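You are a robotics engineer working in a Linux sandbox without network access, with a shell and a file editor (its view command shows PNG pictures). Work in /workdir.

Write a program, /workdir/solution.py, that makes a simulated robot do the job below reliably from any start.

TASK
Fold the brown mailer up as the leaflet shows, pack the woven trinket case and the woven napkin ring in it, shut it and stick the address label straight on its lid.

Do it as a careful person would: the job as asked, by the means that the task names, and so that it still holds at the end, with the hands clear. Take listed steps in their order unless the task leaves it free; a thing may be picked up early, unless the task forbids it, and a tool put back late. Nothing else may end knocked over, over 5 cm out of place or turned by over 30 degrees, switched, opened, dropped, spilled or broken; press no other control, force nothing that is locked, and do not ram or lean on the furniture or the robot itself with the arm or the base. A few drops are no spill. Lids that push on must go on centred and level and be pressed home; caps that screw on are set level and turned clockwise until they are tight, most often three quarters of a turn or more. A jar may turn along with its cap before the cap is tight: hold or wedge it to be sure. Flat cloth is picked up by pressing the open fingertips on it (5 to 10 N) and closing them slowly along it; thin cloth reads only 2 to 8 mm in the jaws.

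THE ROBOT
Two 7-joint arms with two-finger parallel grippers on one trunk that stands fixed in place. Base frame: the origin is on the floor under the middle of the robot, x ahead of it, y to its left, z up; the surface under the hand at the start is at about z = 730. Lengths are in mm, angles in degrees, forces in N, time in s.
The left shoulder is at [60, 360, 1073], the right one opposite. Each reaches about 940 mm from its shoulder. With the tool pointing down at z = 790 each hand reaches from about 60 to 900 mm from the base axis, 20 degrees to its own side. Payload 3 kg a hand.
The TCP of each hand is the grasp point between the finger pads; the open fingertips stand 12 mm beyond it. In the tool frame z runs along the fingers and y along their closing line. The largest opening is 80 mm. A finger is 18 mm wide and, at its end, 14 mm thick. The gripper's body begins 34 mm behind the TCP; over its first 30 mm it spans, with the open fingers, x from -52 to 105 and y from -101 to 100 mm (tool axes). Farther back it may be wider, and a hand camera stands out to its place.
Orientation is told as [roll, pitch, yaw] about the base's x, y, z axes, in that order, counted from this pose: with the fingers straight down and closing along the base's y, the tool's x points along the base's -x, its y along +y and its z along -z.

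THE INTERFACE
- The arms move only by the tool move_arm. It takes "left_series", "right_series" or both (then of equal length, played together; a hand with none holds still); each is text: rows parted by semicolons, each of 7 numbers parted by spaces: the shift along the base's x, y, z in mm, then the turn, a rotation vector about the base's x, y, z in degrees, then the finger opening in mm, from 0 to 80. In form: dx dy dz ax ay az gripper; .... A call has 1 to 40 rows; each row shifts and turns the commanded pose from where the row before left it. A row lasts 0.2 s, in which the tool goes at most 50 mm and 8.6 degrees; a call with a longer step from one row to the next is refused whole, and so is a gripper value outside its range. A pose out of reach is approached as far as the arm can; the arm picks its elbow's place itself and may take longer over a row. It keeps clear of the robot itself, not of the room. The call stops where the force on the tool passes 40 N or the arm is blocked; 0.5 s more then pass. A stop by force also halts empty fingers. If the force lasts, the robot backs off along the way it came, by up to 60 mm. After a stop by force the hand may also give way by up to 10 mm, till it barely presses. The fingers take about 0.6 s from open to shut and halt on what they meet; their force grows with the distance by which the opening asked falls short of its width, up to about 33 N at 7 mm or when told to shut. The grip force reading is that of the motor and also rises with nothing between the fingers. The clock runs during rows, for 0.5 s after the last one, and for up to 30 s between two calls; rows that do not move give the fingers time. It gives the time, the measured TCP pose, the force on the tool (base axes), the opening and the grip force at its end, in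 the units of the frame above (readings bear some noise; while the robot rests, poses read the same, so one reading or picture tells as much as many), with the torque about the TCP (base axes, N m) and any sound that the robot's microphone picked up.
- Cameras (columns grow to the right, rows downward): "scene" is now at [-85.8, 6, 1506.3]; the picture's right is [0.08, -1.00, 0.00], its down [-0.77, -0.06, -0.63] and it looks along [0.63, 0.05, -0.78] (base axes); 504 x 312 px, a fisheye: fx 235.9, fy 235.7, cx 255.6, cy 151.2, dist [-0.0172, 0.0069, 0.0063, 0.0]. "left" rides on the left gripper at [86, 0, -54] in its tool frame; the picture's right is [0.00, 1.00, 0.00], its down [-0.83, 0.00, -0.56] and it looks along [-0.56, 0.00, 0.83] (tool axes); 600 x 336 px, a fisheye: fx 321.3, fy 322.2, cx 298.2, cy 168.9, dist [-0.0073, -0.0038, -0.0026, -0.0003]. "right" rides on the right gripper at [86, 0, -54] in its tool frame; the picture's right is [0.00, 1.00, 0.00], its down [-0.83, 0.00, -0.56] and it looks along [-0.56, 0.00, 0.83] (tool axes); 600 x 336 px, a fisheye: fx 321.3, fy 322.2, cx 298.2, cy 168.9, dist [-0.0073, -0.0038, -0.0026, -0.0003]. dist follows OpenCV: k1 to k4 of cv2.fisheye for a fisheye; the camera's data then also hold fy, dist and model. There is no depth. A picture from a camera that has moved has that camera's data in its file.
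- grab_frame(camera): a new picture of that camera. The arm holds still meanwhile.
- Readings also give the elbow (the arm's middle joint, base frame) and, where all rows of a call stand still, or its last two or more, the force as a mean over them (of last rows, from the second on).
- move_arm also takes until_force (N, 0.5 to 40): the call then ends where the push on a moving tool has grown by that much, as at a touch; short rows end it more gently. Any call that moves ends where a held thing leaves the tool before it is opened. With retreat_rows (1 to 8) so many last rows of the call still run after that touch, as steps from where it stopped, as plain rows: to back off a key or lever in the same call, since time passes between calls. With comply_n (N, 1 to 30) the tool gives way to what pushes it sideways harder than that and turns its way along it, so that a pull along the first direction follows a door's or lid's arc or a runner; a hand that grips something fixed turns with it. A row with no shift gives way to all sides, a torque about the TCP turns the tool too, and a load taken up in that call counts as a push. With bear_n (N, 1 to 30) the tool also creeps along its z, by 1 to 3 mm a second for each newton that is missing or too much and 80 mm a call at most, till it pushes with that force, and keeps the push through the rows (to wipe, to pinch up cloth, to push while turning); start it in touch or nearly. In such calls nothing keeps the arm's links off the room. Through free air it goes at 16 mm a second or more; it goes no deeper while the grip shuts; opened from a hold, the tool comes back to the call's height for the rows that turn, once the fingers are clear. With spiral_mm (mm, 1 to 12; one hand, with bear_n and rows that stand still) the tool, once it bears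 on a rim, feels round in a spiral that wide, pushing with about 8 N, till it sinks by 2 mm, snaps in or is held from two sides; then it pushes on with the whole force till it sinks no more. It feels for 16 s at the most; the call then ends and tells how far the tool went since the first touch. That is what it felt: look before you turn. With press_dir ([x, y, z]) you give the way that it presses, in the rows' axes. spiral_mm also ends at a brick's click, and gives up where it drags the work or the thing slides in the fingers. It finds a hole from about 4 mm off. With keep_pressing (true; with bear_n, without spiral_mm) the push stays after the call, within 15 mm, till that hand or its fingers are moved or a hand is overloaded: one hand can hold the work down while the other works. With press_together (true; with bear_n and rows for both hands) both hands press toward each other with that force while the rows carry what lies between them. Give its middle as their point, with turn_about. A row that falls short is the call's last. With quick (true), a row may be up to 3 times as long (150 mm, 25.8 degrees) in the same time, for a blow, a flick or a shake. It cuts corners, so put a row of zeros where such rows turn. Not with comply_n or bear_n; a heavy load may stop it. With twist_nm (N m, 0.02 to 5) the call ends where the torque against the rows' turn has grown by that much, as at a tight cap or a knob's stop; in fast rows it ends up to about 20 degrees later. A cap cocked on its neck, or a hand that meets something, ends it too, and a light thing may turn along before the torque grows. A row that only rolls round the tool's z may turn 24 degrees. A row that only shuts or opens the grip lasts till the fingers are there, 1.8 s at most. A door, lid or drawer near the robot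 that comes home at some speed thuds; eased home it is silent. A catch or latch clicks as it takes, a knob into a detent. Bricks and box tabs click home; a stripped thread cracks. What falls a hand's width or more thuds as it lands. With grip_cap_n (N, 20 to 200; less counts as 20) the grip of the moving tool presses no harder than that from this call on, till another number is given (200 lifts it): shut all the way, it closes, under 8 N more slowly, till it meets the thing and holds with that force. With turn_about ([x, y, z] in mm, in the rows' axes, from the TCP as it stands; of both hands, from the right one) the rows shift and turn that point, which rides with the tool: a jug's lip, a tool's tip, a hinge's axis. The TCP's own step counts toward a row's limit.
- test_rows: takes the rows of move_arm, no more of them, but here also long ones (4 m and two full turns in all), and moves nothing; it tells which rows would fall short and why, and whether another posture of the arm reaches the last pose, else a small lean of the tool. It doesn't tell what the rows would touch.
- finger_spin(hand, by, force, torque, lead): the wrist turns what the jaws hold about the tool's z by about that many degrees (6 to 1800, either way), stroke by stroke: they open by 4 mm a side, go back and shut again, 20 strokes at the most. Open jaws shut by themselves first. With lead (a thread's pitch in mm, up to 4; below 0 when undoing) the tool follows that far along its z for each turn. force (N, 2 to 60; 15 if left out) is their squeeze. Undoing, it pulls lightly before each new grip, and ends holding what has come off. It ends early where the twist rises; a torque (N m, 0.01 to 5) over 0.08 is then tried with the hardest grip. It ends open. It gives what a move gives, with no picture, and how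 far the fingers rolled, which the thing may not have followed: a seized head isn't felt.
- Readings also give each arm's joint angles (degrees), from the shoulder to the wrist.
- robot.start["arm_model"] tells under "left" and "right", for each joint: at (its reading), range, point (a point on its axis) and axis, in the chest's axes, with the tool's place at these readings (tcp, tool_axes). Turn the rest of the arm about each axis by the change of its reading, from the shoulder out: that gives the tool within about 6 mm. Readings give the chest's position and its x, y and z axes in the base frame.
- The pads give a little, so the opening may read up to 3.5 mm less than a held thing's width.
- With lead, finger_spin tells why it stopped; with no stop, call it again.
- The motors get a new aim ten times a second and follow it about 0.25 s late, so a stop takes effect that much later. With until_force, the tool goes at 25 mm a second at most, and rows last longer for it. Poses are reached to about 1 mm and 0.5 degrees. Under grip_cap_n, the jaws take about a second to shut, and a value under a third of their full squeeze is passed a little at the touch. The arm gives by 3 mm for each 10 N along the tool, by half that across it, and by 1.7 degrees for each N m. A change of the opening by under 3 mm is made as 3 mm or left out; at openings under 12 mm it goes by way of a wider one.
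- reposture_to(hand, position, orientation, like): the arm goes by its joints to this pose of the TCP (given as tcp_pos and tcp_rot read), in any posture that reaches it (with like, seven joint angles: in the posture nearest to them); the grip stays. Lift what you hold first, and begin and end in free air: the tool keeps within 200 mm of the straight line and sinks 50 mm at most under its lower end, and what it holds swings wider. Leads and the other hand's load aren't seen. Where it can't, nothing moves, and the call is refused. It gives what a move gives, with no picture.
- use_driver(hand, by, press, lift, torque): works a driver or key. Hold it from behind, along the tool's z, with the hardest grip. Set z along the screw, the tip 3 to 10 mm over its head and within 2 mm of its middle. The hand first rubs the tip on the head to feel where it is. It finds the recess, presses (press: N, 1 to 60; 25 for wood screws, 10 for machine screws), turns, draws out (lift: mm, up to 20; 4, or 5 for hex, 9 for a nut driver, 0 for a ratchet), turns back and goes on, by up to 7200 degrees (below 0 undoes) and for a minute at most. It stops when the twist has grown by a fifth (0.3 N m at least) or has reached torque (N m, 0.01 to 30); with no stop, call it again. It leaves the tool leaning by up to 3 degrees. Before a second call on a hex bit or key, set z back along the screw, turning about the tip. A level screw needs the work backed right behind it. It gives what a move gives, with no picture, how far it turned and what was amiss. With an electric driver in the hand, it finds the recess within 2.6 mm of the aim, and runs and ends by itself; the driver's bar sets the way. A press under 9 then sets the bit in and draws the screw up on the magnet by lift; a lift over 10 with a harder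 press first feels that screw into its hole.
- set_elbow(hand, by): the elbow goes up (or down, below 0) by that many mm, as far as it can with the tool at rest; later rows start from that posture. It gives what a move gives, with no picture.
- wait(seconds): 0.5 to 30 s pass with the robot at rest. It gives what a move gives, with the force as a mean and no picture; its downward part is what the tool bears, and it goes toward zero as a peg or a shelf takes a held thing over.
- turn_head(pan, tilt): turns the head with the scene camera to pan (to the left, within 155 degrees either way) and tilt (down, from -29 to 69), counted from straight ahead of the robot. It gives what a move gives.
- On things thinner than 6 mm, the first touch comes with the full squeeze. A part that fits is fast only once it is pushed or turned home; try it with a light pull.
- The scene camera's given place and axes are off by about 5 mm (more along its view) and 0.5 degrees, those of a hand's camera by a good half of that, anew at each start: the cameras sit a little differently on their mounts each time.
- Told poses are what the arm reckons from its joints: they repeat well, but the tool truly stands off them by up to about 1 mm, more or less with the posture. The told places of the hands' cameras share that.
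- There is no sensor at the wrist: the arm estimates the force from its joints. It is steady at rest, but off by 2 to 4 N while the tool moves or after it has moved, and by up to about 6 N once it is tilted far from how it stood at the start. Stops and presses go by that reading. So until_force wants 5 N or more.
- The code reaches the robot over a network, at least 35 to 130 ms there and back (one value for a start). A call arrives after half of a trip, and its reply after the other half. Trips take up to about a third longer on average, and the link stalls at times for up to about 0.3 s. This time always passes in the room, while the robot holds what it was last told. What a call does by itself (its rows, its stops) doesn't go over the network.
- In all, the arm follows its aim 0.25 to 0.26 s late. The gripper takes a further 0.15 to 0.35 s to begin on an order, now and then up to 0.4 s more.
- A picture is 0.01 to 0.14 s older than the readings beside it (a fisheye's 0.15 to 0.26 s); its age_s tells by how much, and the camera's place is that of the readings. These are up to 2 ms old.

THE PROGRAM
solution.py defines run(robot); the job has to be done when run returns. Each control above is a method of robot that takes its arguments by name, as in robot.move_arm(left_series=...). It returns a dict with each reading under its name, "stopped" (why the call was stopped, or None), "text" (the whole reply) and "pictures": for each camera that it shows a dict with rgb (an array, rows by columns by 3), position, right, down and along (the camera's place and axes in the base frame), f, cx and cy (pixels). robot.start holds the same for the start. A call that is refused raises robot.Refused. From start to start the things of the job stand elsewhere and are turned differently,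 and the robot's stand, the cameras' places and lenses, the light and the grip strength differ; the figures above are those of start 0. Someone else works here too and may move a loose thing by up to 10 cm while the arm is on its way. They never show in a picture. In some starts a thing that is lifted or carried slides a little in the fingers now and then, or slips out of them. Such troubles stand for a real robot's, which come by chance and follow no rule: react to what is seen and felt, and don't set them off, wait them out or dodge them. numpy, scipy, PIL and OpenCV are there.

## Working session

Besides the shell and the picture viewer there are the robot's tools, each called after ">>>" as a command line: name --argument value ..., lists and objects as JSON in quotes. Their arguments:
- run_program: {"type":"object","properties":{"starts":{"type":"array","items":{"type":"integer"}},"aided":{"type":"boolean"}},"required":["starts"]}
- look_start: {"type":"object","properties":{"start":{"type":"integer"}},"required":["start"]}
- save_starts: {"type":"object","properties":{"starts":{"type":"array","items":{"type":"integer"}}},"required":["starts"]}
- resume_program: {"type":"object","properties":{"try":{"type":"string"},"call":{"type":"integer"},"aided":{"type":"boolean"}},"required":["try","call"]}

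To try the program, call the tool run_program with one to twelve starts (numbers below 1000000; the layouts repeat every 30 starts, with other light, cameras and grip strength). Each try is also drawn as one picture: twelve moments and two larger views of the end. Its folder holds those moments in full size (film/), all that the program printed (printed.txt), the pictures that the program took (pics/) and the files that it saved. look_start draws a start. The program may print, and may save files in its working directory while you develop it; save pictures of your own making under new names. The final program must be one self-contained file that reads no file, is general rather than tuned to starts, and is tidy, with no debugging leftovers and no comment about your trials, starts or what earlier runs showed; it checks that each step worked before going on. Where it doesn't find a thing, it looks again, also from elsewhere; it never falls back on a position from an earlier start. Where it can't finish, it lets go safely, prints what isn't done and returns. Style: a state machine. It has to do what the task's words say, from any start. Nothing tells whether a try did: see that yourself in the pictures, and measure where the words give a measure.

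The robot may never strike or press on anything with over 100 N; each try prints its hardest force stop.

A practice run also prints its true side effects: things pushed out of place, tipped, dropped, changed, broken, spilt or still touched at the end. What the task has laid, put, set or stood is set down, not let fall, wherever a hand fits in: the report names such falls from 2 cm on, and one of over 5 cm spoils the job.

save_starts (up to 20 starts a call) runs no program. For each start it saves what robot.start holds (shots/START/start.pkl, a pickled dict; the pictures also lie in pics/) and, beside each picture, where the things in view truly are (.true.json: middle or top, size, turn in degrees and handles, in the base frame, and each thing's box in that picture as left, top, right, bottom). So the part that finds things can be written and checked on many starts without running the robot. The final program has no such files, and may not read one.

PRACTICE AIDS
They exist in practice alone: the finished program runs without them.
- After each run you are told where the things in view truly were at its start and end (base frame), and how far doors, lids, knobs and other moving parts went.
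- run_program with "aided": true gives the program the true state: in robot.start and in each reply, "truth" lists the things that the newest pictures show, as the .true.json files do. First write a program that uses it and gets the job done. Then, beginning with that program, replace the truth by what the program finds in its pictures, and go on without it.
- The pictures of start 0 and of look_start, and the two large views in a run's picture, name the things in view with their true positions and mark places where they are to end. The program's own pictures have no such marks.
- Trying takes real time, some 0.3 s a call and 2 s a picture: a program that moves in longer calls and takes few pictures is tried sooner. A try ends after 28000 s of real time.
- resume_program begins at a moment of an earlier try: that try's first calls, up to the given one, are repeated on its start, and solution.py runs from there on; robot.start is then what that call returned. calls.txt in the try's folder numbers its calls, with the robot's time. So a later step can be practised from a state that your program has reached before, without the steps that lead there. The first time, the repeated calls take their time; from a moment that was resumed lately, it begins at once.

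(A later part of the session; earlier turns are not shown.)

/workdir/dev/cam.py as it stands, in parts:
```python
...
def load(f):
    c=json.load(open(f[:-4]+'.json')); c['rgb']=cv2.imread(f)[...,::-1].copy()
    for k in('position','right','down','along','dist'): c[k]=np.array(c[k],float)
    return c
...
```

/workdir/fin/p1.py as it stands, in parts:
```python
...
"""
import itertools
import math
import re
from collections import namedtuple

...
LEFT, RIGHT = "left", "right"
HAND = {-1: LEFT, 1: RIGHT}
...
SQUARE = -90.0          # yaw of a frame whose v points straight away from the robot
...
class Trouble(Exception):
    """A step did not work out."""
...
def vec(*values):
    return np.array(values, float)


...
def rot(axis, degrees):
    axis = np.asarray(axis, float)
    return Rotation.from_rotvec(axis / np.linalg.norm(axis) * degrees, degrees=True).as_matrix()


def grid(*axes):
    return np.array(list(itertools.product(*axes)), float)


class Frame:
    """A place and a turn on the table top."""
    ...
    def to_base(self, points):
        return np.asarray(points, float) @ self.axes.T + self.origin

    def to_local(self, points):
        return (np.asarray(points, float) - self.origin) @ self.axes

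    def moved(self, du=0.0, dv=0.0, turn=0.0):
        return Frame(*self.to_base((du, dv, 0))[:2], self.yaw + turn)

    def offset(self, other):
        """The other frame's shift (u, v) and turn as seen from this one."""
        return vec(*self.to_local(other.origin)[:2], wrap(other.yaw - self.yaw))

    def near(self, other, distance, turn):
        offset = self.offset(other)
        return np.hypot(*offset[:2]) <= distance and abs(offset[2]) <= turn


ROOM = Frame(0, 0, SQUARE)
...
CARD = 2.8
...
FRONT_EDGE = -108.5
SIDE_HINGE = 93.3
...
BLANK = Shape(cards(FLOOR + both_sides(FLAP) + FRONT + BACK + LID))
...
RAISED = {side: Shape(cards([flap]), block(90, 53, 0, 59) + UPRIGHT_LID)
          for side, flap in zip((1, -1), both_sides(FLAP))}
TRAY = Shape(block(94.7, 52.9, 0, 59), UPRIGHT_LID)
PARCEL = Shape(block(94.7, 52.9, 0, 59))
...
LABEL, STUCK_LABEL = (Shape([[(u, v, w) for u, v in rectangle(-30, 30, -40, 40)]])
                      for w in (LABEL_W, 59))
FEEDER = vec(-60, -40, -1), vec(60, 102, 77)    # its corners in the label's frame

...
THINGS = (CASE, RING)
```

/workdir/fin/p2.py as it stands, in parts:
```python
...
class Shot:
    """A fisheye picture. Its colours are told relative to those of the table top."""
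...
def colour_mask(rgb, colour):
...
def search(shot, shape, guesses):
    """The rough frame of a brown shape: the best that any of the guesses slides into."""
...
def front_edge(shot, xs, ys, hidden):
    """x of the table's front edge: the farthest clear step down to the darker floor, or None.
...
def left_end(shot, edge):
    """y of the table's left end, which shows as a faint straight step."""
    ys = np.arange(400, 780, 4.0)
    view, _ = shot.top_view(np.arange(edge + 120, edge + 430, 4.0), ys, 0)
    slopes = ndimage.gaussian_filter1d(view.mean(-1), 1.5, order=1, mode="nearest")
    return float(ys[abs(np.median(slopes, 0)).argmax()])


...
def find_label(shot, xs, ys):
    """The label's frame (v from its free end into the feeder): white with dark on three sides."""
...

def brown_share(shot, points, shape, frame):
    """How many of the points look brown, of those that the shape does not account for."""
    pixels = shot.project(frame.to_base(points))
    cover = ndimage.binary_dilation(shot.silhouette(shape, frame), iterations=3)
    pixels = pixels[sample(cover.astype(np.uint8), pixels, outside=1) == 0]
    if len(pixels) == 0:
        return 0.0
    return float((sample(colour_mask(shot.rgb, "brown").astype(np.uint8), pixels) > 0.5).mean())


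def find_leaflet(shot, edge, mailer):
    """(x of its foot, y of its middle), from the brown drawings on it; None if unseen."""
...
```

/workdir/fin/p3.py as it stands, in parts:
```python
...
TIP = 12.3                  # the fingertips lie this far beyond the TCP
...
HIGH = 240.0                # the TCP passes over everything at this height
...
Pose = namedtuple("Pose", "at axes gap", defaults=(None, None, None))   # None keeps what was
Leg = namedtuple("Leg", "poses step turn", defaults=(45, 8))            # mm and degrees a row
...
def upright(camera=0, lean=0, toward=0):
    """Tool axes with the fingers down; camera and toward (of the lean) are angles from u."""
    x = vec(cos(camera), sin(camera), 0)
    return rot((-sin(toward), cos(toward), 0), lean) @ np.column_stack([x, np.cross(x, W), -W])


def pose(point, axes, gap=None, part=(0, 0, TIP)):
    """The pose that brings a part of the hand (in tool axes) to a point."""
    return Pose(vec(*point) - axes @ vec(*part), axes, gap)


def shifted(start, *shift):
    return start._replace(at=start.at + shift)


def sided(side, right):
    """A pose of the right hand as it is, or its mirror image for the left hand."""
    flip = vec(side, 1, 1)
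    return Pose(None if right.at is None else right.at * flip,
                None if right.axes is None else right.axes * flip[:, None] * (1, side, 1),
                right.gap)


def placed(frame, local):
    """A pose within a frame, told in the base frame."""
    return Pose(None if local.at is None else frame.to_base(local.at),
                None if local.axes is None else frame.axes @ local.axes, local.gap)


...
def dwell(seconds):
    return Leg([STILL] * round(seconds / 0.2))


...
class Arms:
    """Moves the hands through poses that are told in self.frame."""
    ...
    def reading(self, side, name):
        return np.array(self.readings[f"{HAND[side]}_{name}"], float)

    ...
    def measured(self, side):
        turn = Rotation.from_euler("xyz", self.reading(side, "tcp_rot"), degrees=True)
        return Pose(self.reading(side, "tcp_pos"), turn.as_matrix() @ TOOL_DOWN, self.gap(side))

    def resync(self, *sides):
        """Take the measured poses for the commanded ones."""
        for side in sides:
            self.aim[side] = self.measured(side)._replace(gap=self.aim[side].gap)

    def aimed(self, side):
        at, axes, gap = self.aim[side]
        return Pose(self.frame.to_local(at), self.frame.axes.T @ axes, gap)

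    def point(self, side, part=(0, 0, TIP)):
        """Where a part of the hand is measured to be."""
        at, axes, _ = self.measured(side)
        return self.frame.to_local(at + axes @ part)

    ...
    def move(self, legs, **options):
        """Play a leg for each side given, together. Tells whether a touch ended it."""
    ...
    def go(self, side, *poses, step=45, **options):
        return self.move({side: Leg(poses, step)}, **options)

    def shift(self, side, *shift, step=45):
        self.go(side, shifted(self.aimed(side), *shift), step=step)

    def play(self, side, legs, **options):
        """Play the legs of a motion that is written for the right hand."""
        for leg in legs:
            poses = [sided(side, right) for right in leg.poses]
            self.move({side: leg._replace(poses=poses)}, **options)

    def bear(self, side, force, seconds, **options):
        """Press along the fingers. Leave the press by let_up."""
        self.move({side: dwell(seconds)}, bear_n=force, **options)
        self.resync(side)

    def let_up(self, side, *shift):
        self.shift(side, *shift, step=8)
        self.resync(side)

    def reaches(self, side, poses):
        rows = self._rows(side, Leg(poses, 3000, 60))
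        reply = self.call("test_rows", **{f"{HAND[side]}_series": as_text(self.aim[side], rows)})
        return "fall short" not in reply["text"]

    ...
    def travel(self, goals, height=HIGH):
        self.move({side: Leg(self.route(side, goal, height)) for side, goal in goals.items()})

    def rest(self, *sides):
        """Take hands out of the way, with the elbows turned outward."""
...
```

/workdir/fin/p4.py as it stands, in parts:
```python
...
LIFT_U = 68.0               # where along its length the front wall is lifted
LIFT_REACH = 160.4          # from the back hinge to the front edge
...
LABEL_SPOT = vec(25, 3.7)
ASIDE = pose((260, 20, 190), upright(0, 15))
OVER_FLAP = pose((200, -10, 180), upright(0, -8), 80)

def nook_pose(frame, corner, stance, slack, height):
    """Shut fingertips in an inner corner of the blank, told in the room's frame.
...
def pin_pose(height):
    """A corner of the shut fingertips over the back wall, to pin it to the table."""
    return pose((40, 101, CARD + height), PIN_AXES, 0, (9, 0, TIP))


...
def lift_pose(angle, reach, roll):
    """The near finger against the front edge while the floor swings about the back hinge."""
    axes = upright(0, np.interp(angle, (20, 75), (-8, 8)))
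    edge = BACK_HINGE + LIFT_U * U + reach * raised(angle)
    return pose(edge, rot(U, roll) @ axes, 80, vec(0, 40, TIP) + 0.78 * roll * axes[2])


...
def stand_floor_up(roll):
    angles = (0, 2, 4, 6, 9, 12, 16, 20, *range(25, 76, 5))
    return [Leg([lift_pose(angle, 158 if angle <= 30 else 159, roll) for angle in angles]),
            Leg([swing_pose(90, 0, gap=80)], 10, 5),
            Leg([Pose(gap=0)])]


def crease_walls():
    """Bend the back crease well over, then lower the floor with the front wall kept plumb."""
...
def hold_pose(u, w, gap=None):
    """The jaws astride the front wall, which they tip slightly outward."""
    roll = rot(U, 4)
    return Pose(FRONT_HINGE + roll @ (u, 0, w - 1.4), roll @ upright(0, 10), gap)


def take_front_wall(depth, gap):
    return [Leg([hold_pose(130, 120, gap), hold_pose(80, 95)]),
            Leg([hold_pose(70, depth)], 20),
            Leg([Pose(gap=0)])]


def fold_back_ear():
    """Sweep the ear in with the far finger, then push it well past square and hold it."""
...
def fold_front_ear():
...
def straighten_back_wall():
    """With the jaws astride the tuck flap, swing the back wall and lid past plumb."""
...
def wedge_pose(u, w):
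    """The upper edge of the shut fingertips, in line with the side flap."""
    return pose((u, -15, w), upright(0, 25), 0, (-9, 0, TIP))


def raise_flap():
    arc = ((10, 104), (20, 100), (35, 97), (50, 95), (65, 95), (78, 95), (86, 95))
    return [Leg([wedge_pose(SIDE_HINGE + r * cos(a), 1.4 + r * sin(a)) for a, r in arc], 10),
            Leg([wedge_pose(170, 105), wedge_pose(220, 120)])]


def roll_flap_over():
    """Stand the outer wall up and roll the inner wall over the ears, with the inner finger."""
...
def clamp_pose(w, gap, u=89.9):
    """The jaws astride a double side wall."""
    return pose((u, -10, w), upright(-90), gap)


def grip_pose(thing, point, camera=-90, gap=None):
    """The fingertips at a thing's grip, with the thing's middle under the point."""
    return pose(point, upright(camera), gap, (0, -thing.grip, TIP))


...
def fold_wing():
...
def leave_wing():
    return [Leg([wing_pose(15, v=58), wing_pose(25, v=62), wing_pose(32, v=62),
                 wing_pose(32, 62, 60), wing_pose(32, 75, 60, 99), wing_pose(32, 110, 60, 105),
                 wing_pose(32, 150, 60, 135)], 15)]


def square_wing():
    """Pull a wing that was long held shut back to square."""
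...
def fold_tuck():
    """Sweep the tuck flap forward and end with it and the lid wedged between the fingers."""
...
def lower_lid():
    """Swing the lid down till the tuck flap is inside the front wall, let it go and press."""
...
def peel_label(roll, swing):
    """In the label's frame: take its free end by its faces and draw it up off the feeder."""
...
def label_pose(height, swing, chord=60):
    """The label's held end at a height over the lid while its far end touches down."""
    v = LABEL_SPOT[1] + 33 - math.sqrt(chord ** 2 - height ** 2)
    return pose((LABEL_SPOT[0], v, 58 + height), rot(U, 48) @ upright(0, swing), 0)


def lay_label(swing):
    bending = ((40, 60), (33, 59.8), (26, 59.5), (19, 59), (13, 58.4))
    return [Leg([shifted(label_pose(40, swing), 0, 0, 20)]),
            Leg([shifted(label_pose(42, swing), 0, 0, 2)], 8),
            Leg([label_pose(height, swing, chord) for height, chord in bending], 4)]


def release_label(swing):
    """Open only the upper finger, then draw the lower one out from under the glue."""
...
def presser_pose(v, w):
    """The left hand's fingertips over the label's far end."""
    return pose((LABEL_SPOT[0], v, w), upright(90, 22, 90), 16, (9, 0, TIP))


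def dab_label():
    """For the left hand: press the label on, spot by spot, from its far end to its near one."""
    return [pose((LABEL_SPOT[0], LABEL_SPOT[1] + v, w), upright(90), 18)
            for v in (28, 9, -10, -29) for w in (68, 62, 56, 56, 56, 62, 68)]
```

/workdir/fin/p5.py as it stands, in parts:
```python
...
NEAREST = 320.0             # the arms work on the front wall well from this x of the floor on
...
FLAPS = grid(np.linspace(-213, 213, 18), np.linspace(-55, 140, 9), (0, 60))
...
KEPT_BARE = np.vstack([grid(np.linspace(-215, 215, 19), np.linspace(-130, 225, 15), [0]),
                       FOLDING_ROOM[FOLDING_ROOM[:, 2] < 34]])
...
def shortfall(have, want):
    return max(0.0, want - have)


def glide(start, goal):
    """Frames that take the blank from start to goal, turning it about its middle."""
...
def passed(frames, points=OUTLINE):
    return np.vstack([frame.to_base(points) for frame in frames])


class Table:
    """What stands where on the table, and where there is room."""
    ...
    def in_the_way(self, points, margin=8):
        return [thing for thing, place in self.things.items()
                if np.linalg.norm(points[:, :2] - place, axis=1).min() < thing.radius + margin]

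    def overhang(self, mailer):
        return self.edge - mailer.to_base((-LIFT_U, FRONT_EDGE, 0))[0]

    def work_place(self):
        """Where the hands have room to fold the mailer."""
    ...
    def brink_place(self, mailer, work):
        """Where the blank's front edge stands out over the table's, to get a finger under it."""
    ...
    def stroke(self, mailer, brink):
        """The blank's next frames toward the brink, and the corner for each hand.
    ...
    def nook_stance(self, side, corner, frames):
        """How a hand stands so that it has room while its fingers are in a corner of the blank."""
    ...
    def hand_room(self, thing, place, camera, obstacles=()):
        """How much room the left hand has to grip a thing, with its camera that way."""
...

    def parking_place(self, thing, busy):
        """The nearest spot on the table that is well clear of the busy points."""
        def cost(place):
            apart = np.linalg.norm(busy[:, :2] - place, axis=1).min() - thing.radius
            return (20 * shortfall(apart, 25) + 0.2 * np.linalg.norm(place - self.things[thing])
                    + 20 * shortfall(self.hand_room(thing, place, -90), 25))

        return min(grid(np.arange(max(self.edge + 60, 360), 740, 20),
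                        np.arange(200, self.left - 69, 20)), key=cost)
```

```bash
cd /workdir/fin; cat > p6.py <<'E'

# ---------------------------------------------------------------- the job

GOOD_FIT = 0.55
CARRIER = -1                # the left hand carries the things
GRIP_W = 10.0               # the fingertips' height over the foot of a thing in them
PACK_V = -8.0
IN_MAILER = vec(85, 50)
ONE_WALL, TWO_WALLS, WING_AND_LID = (1.5, 4.5), (7.5, 11.5), (4.2, 8.0)     # jaw readings
EAR_SPOTS = grid((120, 126, 132), (-56, 62), (30, 38, 46))
BESIDE_PARCEL = np.vstack([grid(np.arange(-70, 71, 10), (-66, -78), [50]),
                           grid((-112, 112), np.arange(-40, 41, 10), [50])])


def check(holds, complaint):
    if not holds:
        raise Trouble(complaint)


def within(value, limits):
    return limits[0] <= value <= limits[1]


def around(place, reach):
    return [np.arange(-reach, reach + 0.5) + middle for middle in place]


class Job:
    """The state machine. Each state is a method that checks its work and names the next."""

    STEPS = {"finding the things": ("survey", "calibrate"),
             "folding the mailer up": ("make_room", "bring_to_brink", "raise_walls", "right_ears",
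                                       "left_ears", "left_wall", "right_wall"),
             "packing": ("pack",),
             "shutting the lid": ("shut_lid",),
             "sticking the label on": ("take_label", "stick_label")}
    TRIES = 4
    VISITS = 14

    def __init__(self, robot):
        self.arms = Arms(robot)
        self.mounts = {}
        self.table = self.mailer = self.brink = self.work = None
        self.holder = None      # the side of the hand that holds the front wall
        self.carried = None
        self.packed = []
        self.swing = 0

    def run(self, state="survey"):
        visits, failures = Counter(), Counter()
        while state:
            visits[state] += 1
            try:
                check(visits[state] <= self.VISITS, "it makes no headway")
                state = getattr(self, state)()
            except Trouble as trouble:
                print(f"{state}: {trouble}")
                failures[state] += 1
                if failures[state] >= self.TRIES:
                    break
                self.withdraw(*(side for side in HAND if side != self.holder))
        self.withdraw(*HAND)
        with contextlib.suppress(Trouble):
            self.arms.rest(*HAND)
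        undone = list(itertools.dropwhile(lambda step: state not in self.STEPS[step], self.STEPS))
        print("Not done: " + ", ".join(undone) if undone else "The mailer is packed and labelled.")

    def withdraw(self, *sides):
        """Set down what is carried, ease the jaws open and rise."""
        arms = self.arms
        for side in sides:
            with contextlib.suppress(Trouble):
                if self.carried and side == CARRIER:
                    self.carried = None
                    arms.feel_down(side, GRIP_W - 5)
                arms.go(side, Pose(gap=min(80, arms.gap(side) + 15)))
                arms.shift(side, 0, 0, max(0, HIGH - arms.aimed(side).at[2]), step=20)
                arms.resync(side)

    # ------------------------------------------------------------ looking

    def look(self, *cameras):
        self.arms.call("wait", seconds=0.5)
        return [Shot(camera, self.arms.call("grab_frame", camera=camera)["pictures"][camera],
                     self.mounts.get(camera)) for camera in cameras]

    def views(self):
        """Pictures of the whole table, from one place after another."""
        self.arms.rest(*HAND)
        for pan, tilt in ((0, 52), (25, 52), (-25, 52), (0, 35)):
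            self.arms.call("turn_head", pan=pan, tilt=tilt)
            yield from self.look("scene")
        yield from self.look(LEFT, RIGHT)

    def seek(self, name, finder, *shots):
        """What a finder makes of the shots at hand or, failing that, of new views."""
        for shot in itertools.chain(shots, self.views()):
            found = finder(shot)
            if found is not None:
                return found
        raise Trouble(f"the {name} is nowhere to be seen")

    def whole_table(self, cell):
        return (np.arange(self.table.edge - 10, self.table.edge + 520, cell),
                np.arange(-640, 640, cell))

    def seek_mailer(self, shape, *shots):
        def finder(shot):
            guesses = [Frame(self.table.edge + 220, y, yaw).moved(0, -50)
                       for y in (-80, 80) for yaw in range(0, 360, 24)]
            frame, quality = fit([shot], shape, search(shot, shape, guesses))
            return frame if quality > GOOD_FIT else None

        self.mailer = self.seek("mailer", finder, *shots)

    def seek_thing(self, thing, *shots):
        self.table.things[thing] = self.seek(
            thing.name, lambda shot: find_thing(shot, thing, *self.whole_table(2.0)), *shots)

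    def seek_label(self, *shots):
        self.table.label = self.seek(
            "label", lambda shot: fit_label(shot, *self.whole_table(4.0)), *shots)

    def sight_mailer(self, shape, shots):
        """Find the mailer anew in close shots. Tells whether it was there."""
        frame, quality = fit(shots, shape, self.mailer)
        if quality < GOOD_FIT:
            guesses = [self.mailer.moved(turn=turn) for turn in (0, -20, 20)]
            frame, quality = fit(shots, shape, search(shots[0], shape, guesses))
        if quality >= GOOD_FIT:
            self.mailer = frame
        return quality >= GOOD_FIT

    def locate(self, shape, goals):
        """Find the mailer from the given poses, again if it has moved far. Gives the shots."""
        for _ in range(3):
            self.arms.frame = expected = self.mailer
            self.arms.travel(goals)
            shots = self.look(*(HAND[side] for side in goals))
            if not self.sight_mailer(shape, shots):
                self.seek_mailer(shape)
            elif self.mailer.near(expected, 30, 12):
                self.arms.frame = self.mailer
                return shots
        raise Trouble("the mailer can't be made out")

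    def locate_held(self, side):
        """Find the held mailer by the flap on the free hand's side. Gives the shot."""
        self.arms.frame = self.mailer
        for dv in (0, -30):
            self.arms.go(side, sided(side, shifted(OVER_FLAP, 0, dv, 0)))
            shots = self.look(HAND[side])
            frame, quality = fit(shots, RAISED[side], self.mailer, slack=(5, 3, 2))
            if quality >= GOOD_FIT:
                self.arms.frame = self.mailer = frame
                return shots[0]
        raise Trouble("the side flap can't be made out")

    def survey(self):
        scene = next(self.views())
        edge = self.seek("table's edge", lambda shot: front_edge(
            shot, np.arange(195, 560, 2.0), np.arange(-380, 380, 4.0),
            colour_mask(shot.rgb, "brown")), scene)
        self.table = Table(edge, left_end(scene, edge))
        self.seek_mailer(BLANK, scene)
        self.table.leaflet = find_leaflet(scene, edge, self.mailer)
        for thing in THINGS:
            self.seek_thing(thing, scene)
        self.seek_label(scene)
        return "calibrate"

    def calibrate(self):
        """Learn how the hands' cameras sit, from opposite views of the blank."""
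        self.arms.frame = ROOM
        u, v, _ = ROOM.to_local(self.mailer.moved(0, 60).origin)
        shots = []
        for way in (1, -1):
            self.arms.travel({side: Pose(vec(u + 160 * side, max(v + 110 * way, 430), 246),
                                         upright(90 * way), 80) for side in HAND})
            shots += self.look(LEFT, RIGHT)
        frame, quality = fit(shots, BLANK, self.mailer, calibrate=True)
        if quality < GOOD_FIT:
            self.seek_mailer(BLANK)
            raise Trouble("the blank isn't where it was")
        self.mailer = frame
        self.mounts = {shot.camera: shot.mount for shot in shots}
        self.work = self.table.work_place()
        self.brink = self.table.brink_place(self.mailer, self.work)
        return "make_room"

    # ------------------------------------------------------------ carrying

    def pick(self, thing, obstacles=()):
        """Find a thing from close by, grip it and lift it. Leaves the arms in its frame."""
        arms, table = self.arms, self.table
        for _ in range(3):
            expected = table.things[thing]
            camera = table.grip_camera(thing, obstacles)
            arms.frame = Frame(*expected, SQUARE)
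            arms.travel({CARRIER: grip_pose(thing, (0, 0, 100), camera, thing.opening)})
            place = find_thing(*self.look(HAND[CARRIER]), thing, *around(expected, 130))
            if place is None:
                self.seek_thing(thing)
                continue
            table.things[thing] = place
            if np.linalg.norm(place - expected) < 20:
                break
        else:
            raise Trouble(f"the {thing.name} can't be made out")
        arms.frame = Frame(*place, SQUARE)
        arms.go(CARRIER, *(grip_pose(thing, (0, 0, w), camera) for w in (70, 32)))
        check(arms.feel_down(CARRIER, GRIP_W) is None, f"the fingers met the {thing.name}")
        arms.go(CARRIER, Pose(gap=0))
        check(within(arms.gap(CARRIER), thing.held), f"the jaws missed the {thing.name}")
        self.carried = thing
        self.carry(grip_pose(thing, (0, 0, GRIP_W + 30), camera), step=15)

    def carry(self, *poses, step=30):
        thing = self.carried
        self.arms.go(CARRIER, *poses, step=step)
        if not within(self.arms.gap(CARRIER), thing.held):
            self.carried = None
            self.table.things[thing] = self.arms.measured(CARRIER).at[:2]
            raise Trouble(f"the {thing.name} slipped out")

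    def set_down(self, floor):
        """Lower what is carried till it stands at the given height, and let it go."""
        arms, thing = self.arms, self.carried
        height = arms.feel_down(CARRIER, floor + GRIP_W - 6)
        if height is None or height > floor + GRIP_W + 10:
            arms.shift(CARRIER, 0, 0, 60, step=15)
            raise Trouble(f"the {thing.name} found no footing")
        self.carried = None
        self.table.things[thing] = arms.frame.to_base(arms.point(CARRIER, thing_part(thing)))[:2]
        arms.go(CARRIER, Pose(gap=max(13, arms.gap(CARRIER) + 7)))
        arms.let_up(CARRIER, 0, 0, 24)
        arms.shift(CARRIER, 0, 0, 60)

    def make_room(self):
        """Move the things that lie where the blank or the hands will pass."""
        table = self.table
        busy = table.busy(self.mailer, self.brink, self.work)
        for thing in table.in_the_way(busy):
            parking = Frame(*table.parking_place(thing, busy), SQUARE)
            self.pick(thing)
            self.arms.frame = parking
            self.carry(grip_pose(thing, (0, 0, GRIP_W + 30)))
            self.carry(grip_pose(thing, (0, 0, GRIP_W + 14)))
            self.set_down(0)
        return "bring_to_brink"

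    # ------------------------------------------------------------ folding

    def bring_to_brink(self):
        """Slide the blank, caged between the fingers, till it stands out over the edge."""
        arms, table = self.arms, self.table
        frames, corners = table.stroke(self.mailer, self.brink)
        stances = {side: table.nook_stance(side, corners[side], [self.mailer] + frames)
                   for side in HAND}

        def cage(*stations):
            return {side: Leg([nook_pose(frame, corners[side], stances[side], slack, height)
                               for frame, slack, height in stations]) for side in HAND}

        arms.frame, expected = ROOM, self.mailer
        arms.travel({side: leg.poses[0] for side, leg in cage((expected, 12, 150)).items()}, 162)
        if not self.sight_mailer(BLANK, self.look(LEFT, RIGHT)):
            self.seek_mailer(BLANK)
        if not self.mailer.near(expected, 15, 6):
            return "make_room"
        arms.move(cage(*[(self.mailer, 12, w) for w in (100, 50, 20, 8, 3, 1.1)],
                       *[(self.mailer, slack, 1.1) for slack in (12, 8, 5, 2)],
                       *[(frame, 2, 1.1) for frame in frames + frames[-1:]],
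                       (frames[-1], 8, 3), (frames[-1], 10, 30), (frames[-1], 10, 150)))
        self.mailer = frames[-1]
        shots = self.look(LEFT, RIGHT)
        if not self.sight_mailer(BLANK, shots):
            self.seek_mailer(BLANK)
            return "make_room"
        return "raise_walls" if table.at_brink(self.mailer, self.brink) else "bring_to_brink"

    def raise_walls(self):
        """Pin the back wall, lift the front edge till the floor stands, and crease both."""
        arms = self.arms
        arms.frame = expected = self.mailer
        roll = np.interp(self.mailer.x, (306, 318), (12, 18))
        over_edge = pose((LIFT_U, -70, 90), lift_pose(0, LIFT_REACH, roll).axes, 80)
        arms.travel({-1: sided(-1, over_edge), 1: pin_pose(90)}, 162)
        if not (self.sight_mailer(BLANK, self.look(LEFT, RIGHT))
                and self.mailer.near(expected, 6, 3)):
            return "make_room"
        arms.frame = self.mailer
        arms.move({-1: Leg([sided(-1, lift_pose(0, 169, roll))], 25), 1: Leg([pin_pose(8)], 25)})
        check(arms.go(1, pin_pose(-5), until_force=6), "the back wall wasn't felt")
        arms.bear(1, 18, 1.2, keep_pressing=True)
        touched = arms.go(-1, sided(-1, lift_pose(0, 153, roll)), step=3, until_force=5)
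        ahead = arms.point(-1, (0, 0, 0))[1] - lift_pose(0, LIFT_REACH, roll).at[1]
        check(touched and abs(ahead) < 4.5, "the front edge wasn't felt")
        arms.frame = self.mailer = self.mailer.moved(0, ahead / 2)
        arms.play(-1, stand_floor_up(roll))
        check(within(arms.gap(-1), ONE_WALL), "the front wall isn't in the jaws")
        self.holder = -1
        arms.let_up(1, 0, 15, 20)
        arms.go(1, shifted(pin_pose(150), 60, 40, 0), ASIDE)
        arms.play(-1, crease_walls())
        held = sided(-1, hold_pose(LIFT_U, 28))
        arms.go(-1, *(placed(self.mailer.seen_from(frame), held)
                      for frame in [self.mailer, *glide(self.mailer, self.work)]))
        arms.frame = self.mailer = self.work
        arms.go(-1, sided(-1, hold_pose(LIFT_U, 25.4)))
        check(within(arms.gap(-1), ONE_WALL), "the front wall slipped out")
        return "right_ears"

    def hold_front_wall(self, side, depth=39, gap=40):
        """Let a hand take the front wall and bear lightly on it; the other lets go."""
        arms = self.arms
        if self.holder != side:
            arms.play(side, take_front_wall(depth, gap))
            check(within(arms.gap(side), ONE_WALL), "the front wall isn't in the jaws")
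            arms.shift(side, 0, 0, -2.5)
            self.let_go()
            self.holder = side

    def let_go(self):
        if self.holder:
            self.arms.go(self.holder, Pose(gap=40))
            self.arms.shift(self.holder, 12 * self.holder, 0, 70)
            self.holder = None

    def fold_ears(self, side):
        self.hold_front_wall(-side)
        self.locate_held(side)
        self.arms.play(side, fold_back_ear() + fold_front_ear())
        standing_out = brown_share(self.locate_held(side), EAR_SPOTS * (side, 1, 1),
                                   RAISED[side], self.mailer)
        check(standing_out < 0.3, "an ear still stands out")

    def right_ears(self):
        self.fold_ears(1)
        return "left_ears"

    def left_ears(self):
        self.fold_ears(-1)
        self.arms.play(-1, straighten_back_wall())
        return "left_wall"

    def wedge_under_flap(self, side):
        """The holder tips the mailer so that the other hand gets its fingertips under the flap."""
        arms, held = self.arms, self.arms.aimed(-side)
        pivot = -side * SIDE_HINGE * U
        turns = [rot(V, -side * angle) for angle in np.linspace(0, 9, 7)]
        tipped = [Pose(pivot + turn @ (held.at - pivot), turn @ held.axes) for turn in turns]
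        arms.go(side, sided(side, wedge_pose(250, 90)))
        arms.move({-side: Leg(tipped[1:]), side: Leg([sided(side, wedge_pose(230, 12))], 15)})
        arms.go(side, sided(side, wedge_pose(203, 12)), step=8)
        arms.go(-side, *tipped[-2::-1])

    def lock_wall(self, side):
        """Clamp the double wall and press it down till its tabs click into the floor."""
        arms = self.arms
        clicks = arms.clicks
        arms.play(side, [Leg([clamp_pose(19, 0, 86)] * 5)])
        for _ in range(3):
            outer = 95.7 - arms.gap(side) / 2
            arms.play(side, [Leg([clamp_pose(w, 0, outer) for w in np.linspace(19, 21.5, 6)])])
            if arms.gap(side) < TWO_WALLS[1]:
                break
        check(within(arms.gap(side), TWO_WALLS), "the inner wall isn't folded in")
        for gap in (9.5, 10, 9):
            arms.play(side, [Leg([clamp_pose(20, 18)] * 3 + [clamp_pose(19, gap)] * 5
                                 + [clamp_pose(16, gap)])])
            for _ in range(3):
                if arms.clicks == clicks:
                    arms.bear(side, 28, 1.6)
            arms.bear(side, 25, 1)
            arms.let_up(side, 0, 0, 12)
            if arms.clicks > clicks:
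                break
        arms.go(side, Pose(gap=30))
        arms.shift(side, 0, 0, 70)
        return arms.clicks > clicks

    def fold_side_wall(self, side):
        self.hold_front_wall(-side)
        self.locate_held(side)
        self.wedge_under_flap(side)
        self.arms.play(side, raise_flap() + roll_flap_over())
        check(self.lock_wall(side), "the side wall's tabs didn't click")

    def left_wall(self):
        self.fold_side_wall(-1)
        return "right_wall"

    def right_wall(self):
        self.fold_side_wall(1)
        self.let_go()
        self.arms.rest(1)
        return "pack"

    # ------------------------------------------------------------ packing and shutting

    def pack(self):
        """Look into the mailer and put in the first thing that isn't there."""
        arms = self.arms
        shot, = self.locate(TRAY, {CARRIER: OVER_TRAY})
        missing = [thing for thing in THINGS if not self.lies_in_mailer(thing, shot)]
        if not missing:
            return "shut_lid"
        thing = missing[0]
        self.pick(thing, [(self.mailer, MAILER_BLOCK)])
        arms.frame = self.mailer
        over_spot = grip_pose(thing, (thing.spot, -25, 80))
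        self.carry(*approach_tray(thing, arms.aimed(CARRIER)), over_spot)
        expected = self.mailer
        check(self.sight_mailer(TRAY, self.look(HAND[CARRIER]))
              and self.mailer.near(expected, 110, 30), "the mailer isn't where it was")
        arms.frame = self.mailer
        self.carry(*(grip_pose(thing, (thing.spot, PACK_V, w)) for w in (80, 45)), step=15)
        self.set_down(CARD)
        return "pack"

    def lies_in_mailer(self, thing, shot):
        place = find_thing(shot, thing, *around(self.mailer.origin[:2], 110), base=CARD)
        return place is not None and (abs(self.mailer.to_local((*place, 0))[:2]) < IN_MAILER).all()

    def shut_lid(self):
        """Fold the wings and the tuck flap in, then swing the lid down and press it."""
        arms = self.arms
        arms.frame = self.mailer
        arms.travel({-1: sided(-1, hold_pose(130, 120, 20)), 1: ASIDE})
        self.hold_front_wall(-1, depth=46, gap=20)
        arms.play(1, fold_wing())
        check(within(arms.gap(1), WING_AND_LID), "the right wing isn't in the jaws")
        arms.shift(1, 0, 0, -2)
        self.let_go()
        arms.shift(-1, -110, 0, 70)
        arms.play(-1, fold_wing())
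        check(within(arms.gap(-1), WING_AND_LID), "the left wing isn't in the jaws")
        arms.play(-1, leave_wing() + fold_tuck())
        arms.play(1, leave_wing() + square_wing() + [Leg([ASIDE])])
        arms.play(-1, lower_lid() + [dwell(6)])
        arms.shift(-1, 0, 0, 12, step=3)
        arms.shift(-1, 0, 0, 70, step=10)
        shot, = self.locate(PARCEL, {-1: OVER_PARCEL})
        check(brown_share(shot, BESIDE_PARCEL, PARCEL, self.mailer) < 0.15, "a flap is left out")
        return "take_label"

    # ------------------------------------------------------------ labelling

    def take_label(self):
        arms, table = self.arms, self.table
        arms.frame = self.mailer
        arms.travel({-1: sided(-1, ASIDE)})
        for _ in range(3):
            arms.frame = expected = table.label
            arms.travel({1: OVER_LABEL})
            label = fit_label(*self.look(RIGHT), *around(expected.origin[:2], 170))
            if label is None:
                self.seek_label()
                continue
            table.label = label
            if label.near(expected, 25, 12):
                break
        else:
            raise Trouble("the label can't be made out")
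        arms.frame = table.label
        for self.swing, roll in itertools.product((0, 10, -10, 20), (48, 40, 34)):
            legs = peel_label(roll, self.swing)
            if arms.reaches(1, [each for leg in legs for each in leg.poses]):
                break
        else:
            raise Trouble("the label is out of reach")
        arms.play(1, legs)
        check(within(arms.gap(1), (0.15, 1.5)), "the label isn't in the jaws")
        return "stick_label"

    def stick_label(self):
        """Lay the label's far end on the lid, hold it there, let the near end go and dab it on."""
        arms = self.arms
        self.locate(PARCEL, {-1: OVER_PARCEL})
        arms.travel({-1: shifted(presser_pose(110, 170), -145, 0, 0),
                     1: shifted(label_pose(40, self.swing), 0, 0, 70)}, 200)
        arms.play(1, lay_label(self.swing))
        arms.go(-1, presser_pose(90, 88), presser_pose(36, 68))
        arms.go(-1, presser_pose(36, 60), step=4)
        arms.bear(-1, 8, 1, keep_pressing=True)
        arms.play(1, release_label(self.swing))
        arms.let_up(-1, 0, 4, 16)
        arms.go(-1, *dab_label())
        shots = self.locate(PARCEL, {-1: OVER_PARCEL})
        spot = self.mailer.moved(*LABEL_SPOT)
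        label, quality = fit(shots, STUCK_LABEL, spot, channel=brightness)
        if quality < GOOD_FIT or not label.near(spot, 20, 10):
            print("stick_label: the label isn't seen on its spot")
            return "take_label"
        return None


def run(robot):
    Job(robot).run()
E
python3 - <<'E'
s=open('p1.py').read()
s=s.replace("import itertools\n","import contextlib\nimport itertools\n").replace("from collections import namedtuple","from collections import Counter, namedtuple")
s=s.replace('''    def near(self''','''    def near(self''')
s=s.replace("FEEDER = vec(","MAILER_BLOCK = vec(-130, -55, -1), vec(130, 90, 210)\nFEEDER = vec(")
open('p1.py','w').write(s)
s=open('p2.py').read()
s=s.replace('''def brown_share(''','''def fit_label(shot, xs, ys):
    rough = find_label(shot, xs, ys)
    if rough is None:
        return None
    frame, quality = fit([shot], LABEL, rough, channel=brightness)
    return frame if quality >= 0.7 else None


def brown_share(''')
open('p2.py','w').write(s)
s=open('p3.py').read()
s=s.replace('''    def bear(self''','''    def feel_down(self, side, height):
        """Lower the fingertips toward a height. Gives theirs if they touch on the way."""
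        goal = shifted(self.aimed(side), 0, 0, height - self.point(side)[2])
        return self.point(side)[2] if self.go(side, goal, step=4, until_force=7) else None

    def bear(self''')
open('p3.py','w').write(s)
s=open('p4.py').read()
s=s.replace("OVER_FLAP =","OVER_TRAY = Pose(vec(0, -20, 240), upright(-90), 80)\nOVER_PARCEL = Pose(vec(0, -30, 200), upright(-90), 80)\nOVER_LABEL = Pose(vec(60, 0, 215), upright(), 40)\nOVER_FLAP =")
s=s.replace('''def grip_pose(thing, point, camera=-90, gap=None):
    """The fingertips at a thing's grip, with the thing's middle under the point."""
    return pose(point, upright(camera), gap, (0, -thing.grip, TIP))
''','''def thing_part(thing):
    """Where a gripped thing's middle is in the tool's axes, level with the fingertips."""
    return vec(0, -thing.grip, TIP)


def grip_pose(thing, point, camera=-90, gap=None):
    return pose(point, upright(camera), gap, thing_part(thing))


def approach_tray(thing, start):
    """A low way for a carried thing to the mailer's left front, and up over its wall."""
    u, v, _ = start.at
    return [Pose(vec(min(u, -250), v, start.at[2])), grip_pose(thing, (-250, -60, 40)),
            grip_pose(thing, (-190, -60, 80))]
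''')
open('p4.py','w').write(s)
s=open('p5.py').read()
s=s.replace('''    def overhang(self, mailer):
        return self.edge - mailer.to_base((-LIFT_U, FRONT_EDGE, 0))[0]
''','''    def busy(self, mailer, brink, work):
        """Points that the blank or the hands will pass over."""
        return np.vstack([passed([mailer, *self.way(mailer, brink.moved(0, 40))]),
                          passed(self.way(mailer, brink)),
                          passed([brink, *glide(brink, work)], FLAPS), work.to_base(KEPT_BARE)])

    def at_brink(self, mailer, brink):
        overhang = self.edge - mailer.to_base((-LIFT_U, FRONT_EDGE, 0))[0]
        return 9 <= overhang <= 45 and mailer.x >= NEAREST - 10 and mailer.near(brink, 20, 6)
''')
s=s.replace('''    def parking_place(''','''    def grip_camera(self, thing, obstacles):
        def cost(camera):
            room = self.hand_room(thing, self.things[thing], camera, obstacles)
            return 10 * shortfall(room, 15) + abs(camera + 90) / 3

        return min(range(-210, -59, 15), key=cost)

    def parking_place(''')
open('p5.py','w').write(s)
s=open('p6.py').read()
s=s.replace('''        arms.go(-1, *(placed(self.mailer.seen_from(frame), held)
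                      for frame in [self.mailer, *glide(self.mailer, self.work)]))
        arms.frame = self.mailer = self.work
        arms.go(-1, sided(-1, hold_pose(LIFT_U, 25.4)))
''','''        arms.go(-1, held)
        arms.frame = self.mailer = self.work
        arms.go(-1, held, sided(-1, hold_pose(LIFT_U, 25.4)), step=15)
''')
open('p6.py','w').write(s)
E
cat > dev.py <<'E'


# ================= development harness
import builtins, pickle, os, sys, time, traceback
_log = open('log.txt', 'w')
np.set_printoptions(precision=1, suppress=True, linewidth=250)
def print(*a): builtins.print(*a, file=_log); _log.flush()
_T = {}; _n = [0]; _last = ['']; _job = [None]
_SHT = {'brown mailer ': '', 'right ': 'R', 'left ': 'L', ' wall': '', 'wall ': '', 'lid wing': 'wing', 'tuck flap': 'tuck', ' ear': 'Ear'}
def _short(n):
    for a, c in _SHT.items(): n = n.replace(a, c)
    return n
def _FR(n):
    t = _T.get(n); return t and Frame(*t['centre'][:2], t['yaw'])
_shown = {}
def _delta():
    out = []
    for n, t in sorted(_T.items()):
        if 'now' in t:
            if abs(t['now'] - _shown.get(n, 0)) > 2.5: _shown[n] = t['now']; out.append('%s=%.0f' % (_short(n), t['now']))
        elif 'centre' in t and 'yaw' in t:
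            p = vec(*t['centre'], t['yaw'], t.get('tilt', 0))
            if n not in _shown or abs(p - _shown[n]).max() > 2.5: _shown[n] = p; out.append('%s%s' % (n.split()[-1], p.astype(int).tolist()))
    return ' '.join(out).replace(', ', ',')
_call = Arms.call
def call(self, control, **a):
    r = _call(self, control, **a); _n[0] += 1
    for t in r.get('truth') or []: _T[t['name']] = t
    extra = [l[:200] for l in r['text'].split('\n') if l and not l.startswith(('clock', 'left_', 'right_', 'chest', 'head pan', 'stops so far', 'left joints allow', 'right joints allow', 'taken', 'every'))]
    extra = ['touch' if 'as was asked' in l else l for l in extra]
    f = [x for x in traceback.extract_stack()[:-1] if x.name not in ('move', 'go', 'play', 'shift', 'travel', 'call', '<listcomp>')][-1]
    if control in ('move_arm', 'reposture_to'):
        ss = [s for s in HAND if HAND[s] + '_series' in a or a.get('hand') == HAND[s]]
        d = ' '.join('%s%s g%.1f F%s' % (HAND[s][0], np.round(self.point(s)).astype(int).tolist(), self.gap(s), np.round(self.frame.axes.T @ self.reading(s, 'wrist_force')).astype(int).tolist()) for s in ss).replace(', ', ',')
        if extra and extra != ['touch'] or control != 'move_arm': d += ' J' + str([np.round(self.reading(s, 'joint angles')).astype(int).tolist() for s in HAND]).replace(', ', ',')
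        print(_n[0], 't%.0f' % self.readings['clock'], f.name[:9], d, '|', _delta(), *(['!!', *extra] if extra else []))
    elif control == 'test_rows': print(_n[0], 'test', r['text'][:150])
    elif control == 'grab_frame':
        d = _delta()
        if d: print(_n[0], 'pic', a['camera'], d)
    return r
Arms.call = call
_fit = fit
def fit(shots, shape, guess, *a, **k):
    fr, q = _fit(shots, shape, guess, *a, **k)
    name = [n for n, s in dict(BLANK=BLANK, R1=RAISED[1], L1=RAISED[-1], TRAY=TRAY, PARCEL=PARCEL, LABEL=LABEL, STUCK=STUCK_LABEL).items() if s is shape][0]
    t = _FR('address label' if name in ('LABEL', 'STUCK') else 'brown mailer')
    print('   fit', _n[0], name, [s.camera for s in shots], 'q%.2f' % q, vec(fr.x, fr.y, fr.yaw), 'moved', guess.offset(fr), 'err', t and t.offset(fr), *([s.mount for s in shots[:2]] if k.get('calibrate') else []))
    return fr, q
_ft = find_thing
def find_thing(shot, thing, *a, **k):
    p = _ft(shot, thing, *a, **k); t = _T.get('woven ' + thing.name)
    print('   thing', _n[0], thing.name, p, 'err', None if p is None or t is None else p - t['centre'][:2]); return p
_bs = brown_share
def brown_share(*a):
    v = _bs(*a); print('   brown', v); return v
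class Halt(Exception): pass
def _wrap(name):
    f = getattr(Job, name)
    def g(self):
        if name == STOP: raise Halt()
        print('==', name, 'call', _n[0], 't%.0f' % self.arms.readings['clock'], 'cpu%.0f' % time.process_time(), *[np.round(self.arms.reading(s, 'joint angles')).astype(int) for s in HAND])
        d = {k: v for k, v in self.__dict__.items() if k != 'arms'}
        fr = lambda x: x and (x.x, x.y, x.yaw)
        t = d['table']
        st = dict(state=name, n=_n[0], aim={s: tuple(p) for s, p in self.arms.aim.items()}, frame=fr(self.arms.frame), T=_T,
                  frames={k: fr(v) for k, v in d.items() if isinstance(v, Frame)}, carried=self.carried and self.carried.name,
                  plain={k: v for k, v in d.items() if not isinstance(v, (Frame, Table, Thing)) and k not in ('packed',)},
                  table=t and (t.edge, t.left, t.leaflet, fr(t.label), {k.name: v for k, v in t.things.items()}))
        pickle.dump(st, open('state_%d.pkl' % _n[0], 'wb'))
        try: return f(self)
        except Trouble as e:
            if STRICT: print('TROUBLE', name, e); raise Halt()
            raise
    setattr(Job, name, g)
for _s in itertools.chain(*Job.STEPS.values()): _wrap(_s)
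def run(robot):
    job = Job(robot); state = 'survey'
    for t in robot.start.get('truth') or []: _T[t['name']] = t
    if RESUME:
        st = pickle.load(open(RESUME, 'rb')); state = st['state']; _n[0] = st['n']; _T.update(st['T'])
        job.arms.aim = {s: Pose(*p) for s, p in st['aim'].items()}; job.arms.frame = Frame(*st['frame'])
        job.__dict__.update(st['plain']); job.__dict__.update({k: Frame(*v) for k, v in st['frames'].items()})
        by = {t.name: t for t in THINGS}; job.carried = by.get(st['carried'])
        e, l, lf, lab, th = st['table']; job.table = Table(e, l); job.table.leaflet = lf; job.table.label = Frame(*lab); job.table.things = {by[k]: v for k, v in th.items()}
    try: job.run(state)
    except Halt:
        for c in ('scene', LEFT, RIGHT): job.arms.call('grab_frame', camera=c)
    except Exception: print(traceback.format_exc())
    _shown.clear(); print('END t%.0f' % job.arms.readings['clock'], _delta())
E
cat > mk <<'E'
#!/bin/bash
# mk [STOP] [STRICT] [RESUME]
cd /workdir/fin; cat p1.py p2.py p3.py p4.py p5.py p6.py > full.py
if [ "$1" == final ]; then cp full.py ../solution.py; else
(cat full.py dev.py; echo "STOP='${1:-}'; STRICT=${2:-1}; RESUME='${3:+/workdir/runs/$3}'") > ../solution.py; fi
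python3 -m pyflakes full.py 2>/dev/null; python3 -c "import ast;ast.parse(open('../solution.py').read())"
E
cat > L <<'E'
#!/bin/bash
# L prefix [tail lines] [width]
cd /workdir/runs; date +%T; for r in $1*; do echo "#### $r"; tail -${2:-30} $r/log.txt | cut -c1-${3:-210}; tail -3 $r/printed.txt; done
E
chmod +x mk L; ./mk; python3 -c "import pyflakes" ; python3 - <<'E'
exec(open('/workdir/fin/full.py').read())
import dis,builtins,types
def walk(c):
    for i in dis.get_instructions(c):
        if i.opname in('LOAD_GLOBAL',) and i.argval not in G and not hasattr(builtins,i.argval): print('undefined',c.co_name,i.argval)
    for k in c.co_consts:
        if isinstance(k,types.CodeType): walk(k)
G=dict(globals()); walk(compile(open('/workdir/fin/full.py').read(),'f','exec'))
E
python3 t_scene.py 2>&1 | tail -1
```

```text
TypeError: front_edge() missing 1 required positional argument: 'hidden'
Traceback (most recent call last):
  File "<string>", line 1, in <module>
    import pyflakes
ModuleNotFoundError: No module named 'pyflakes'
```

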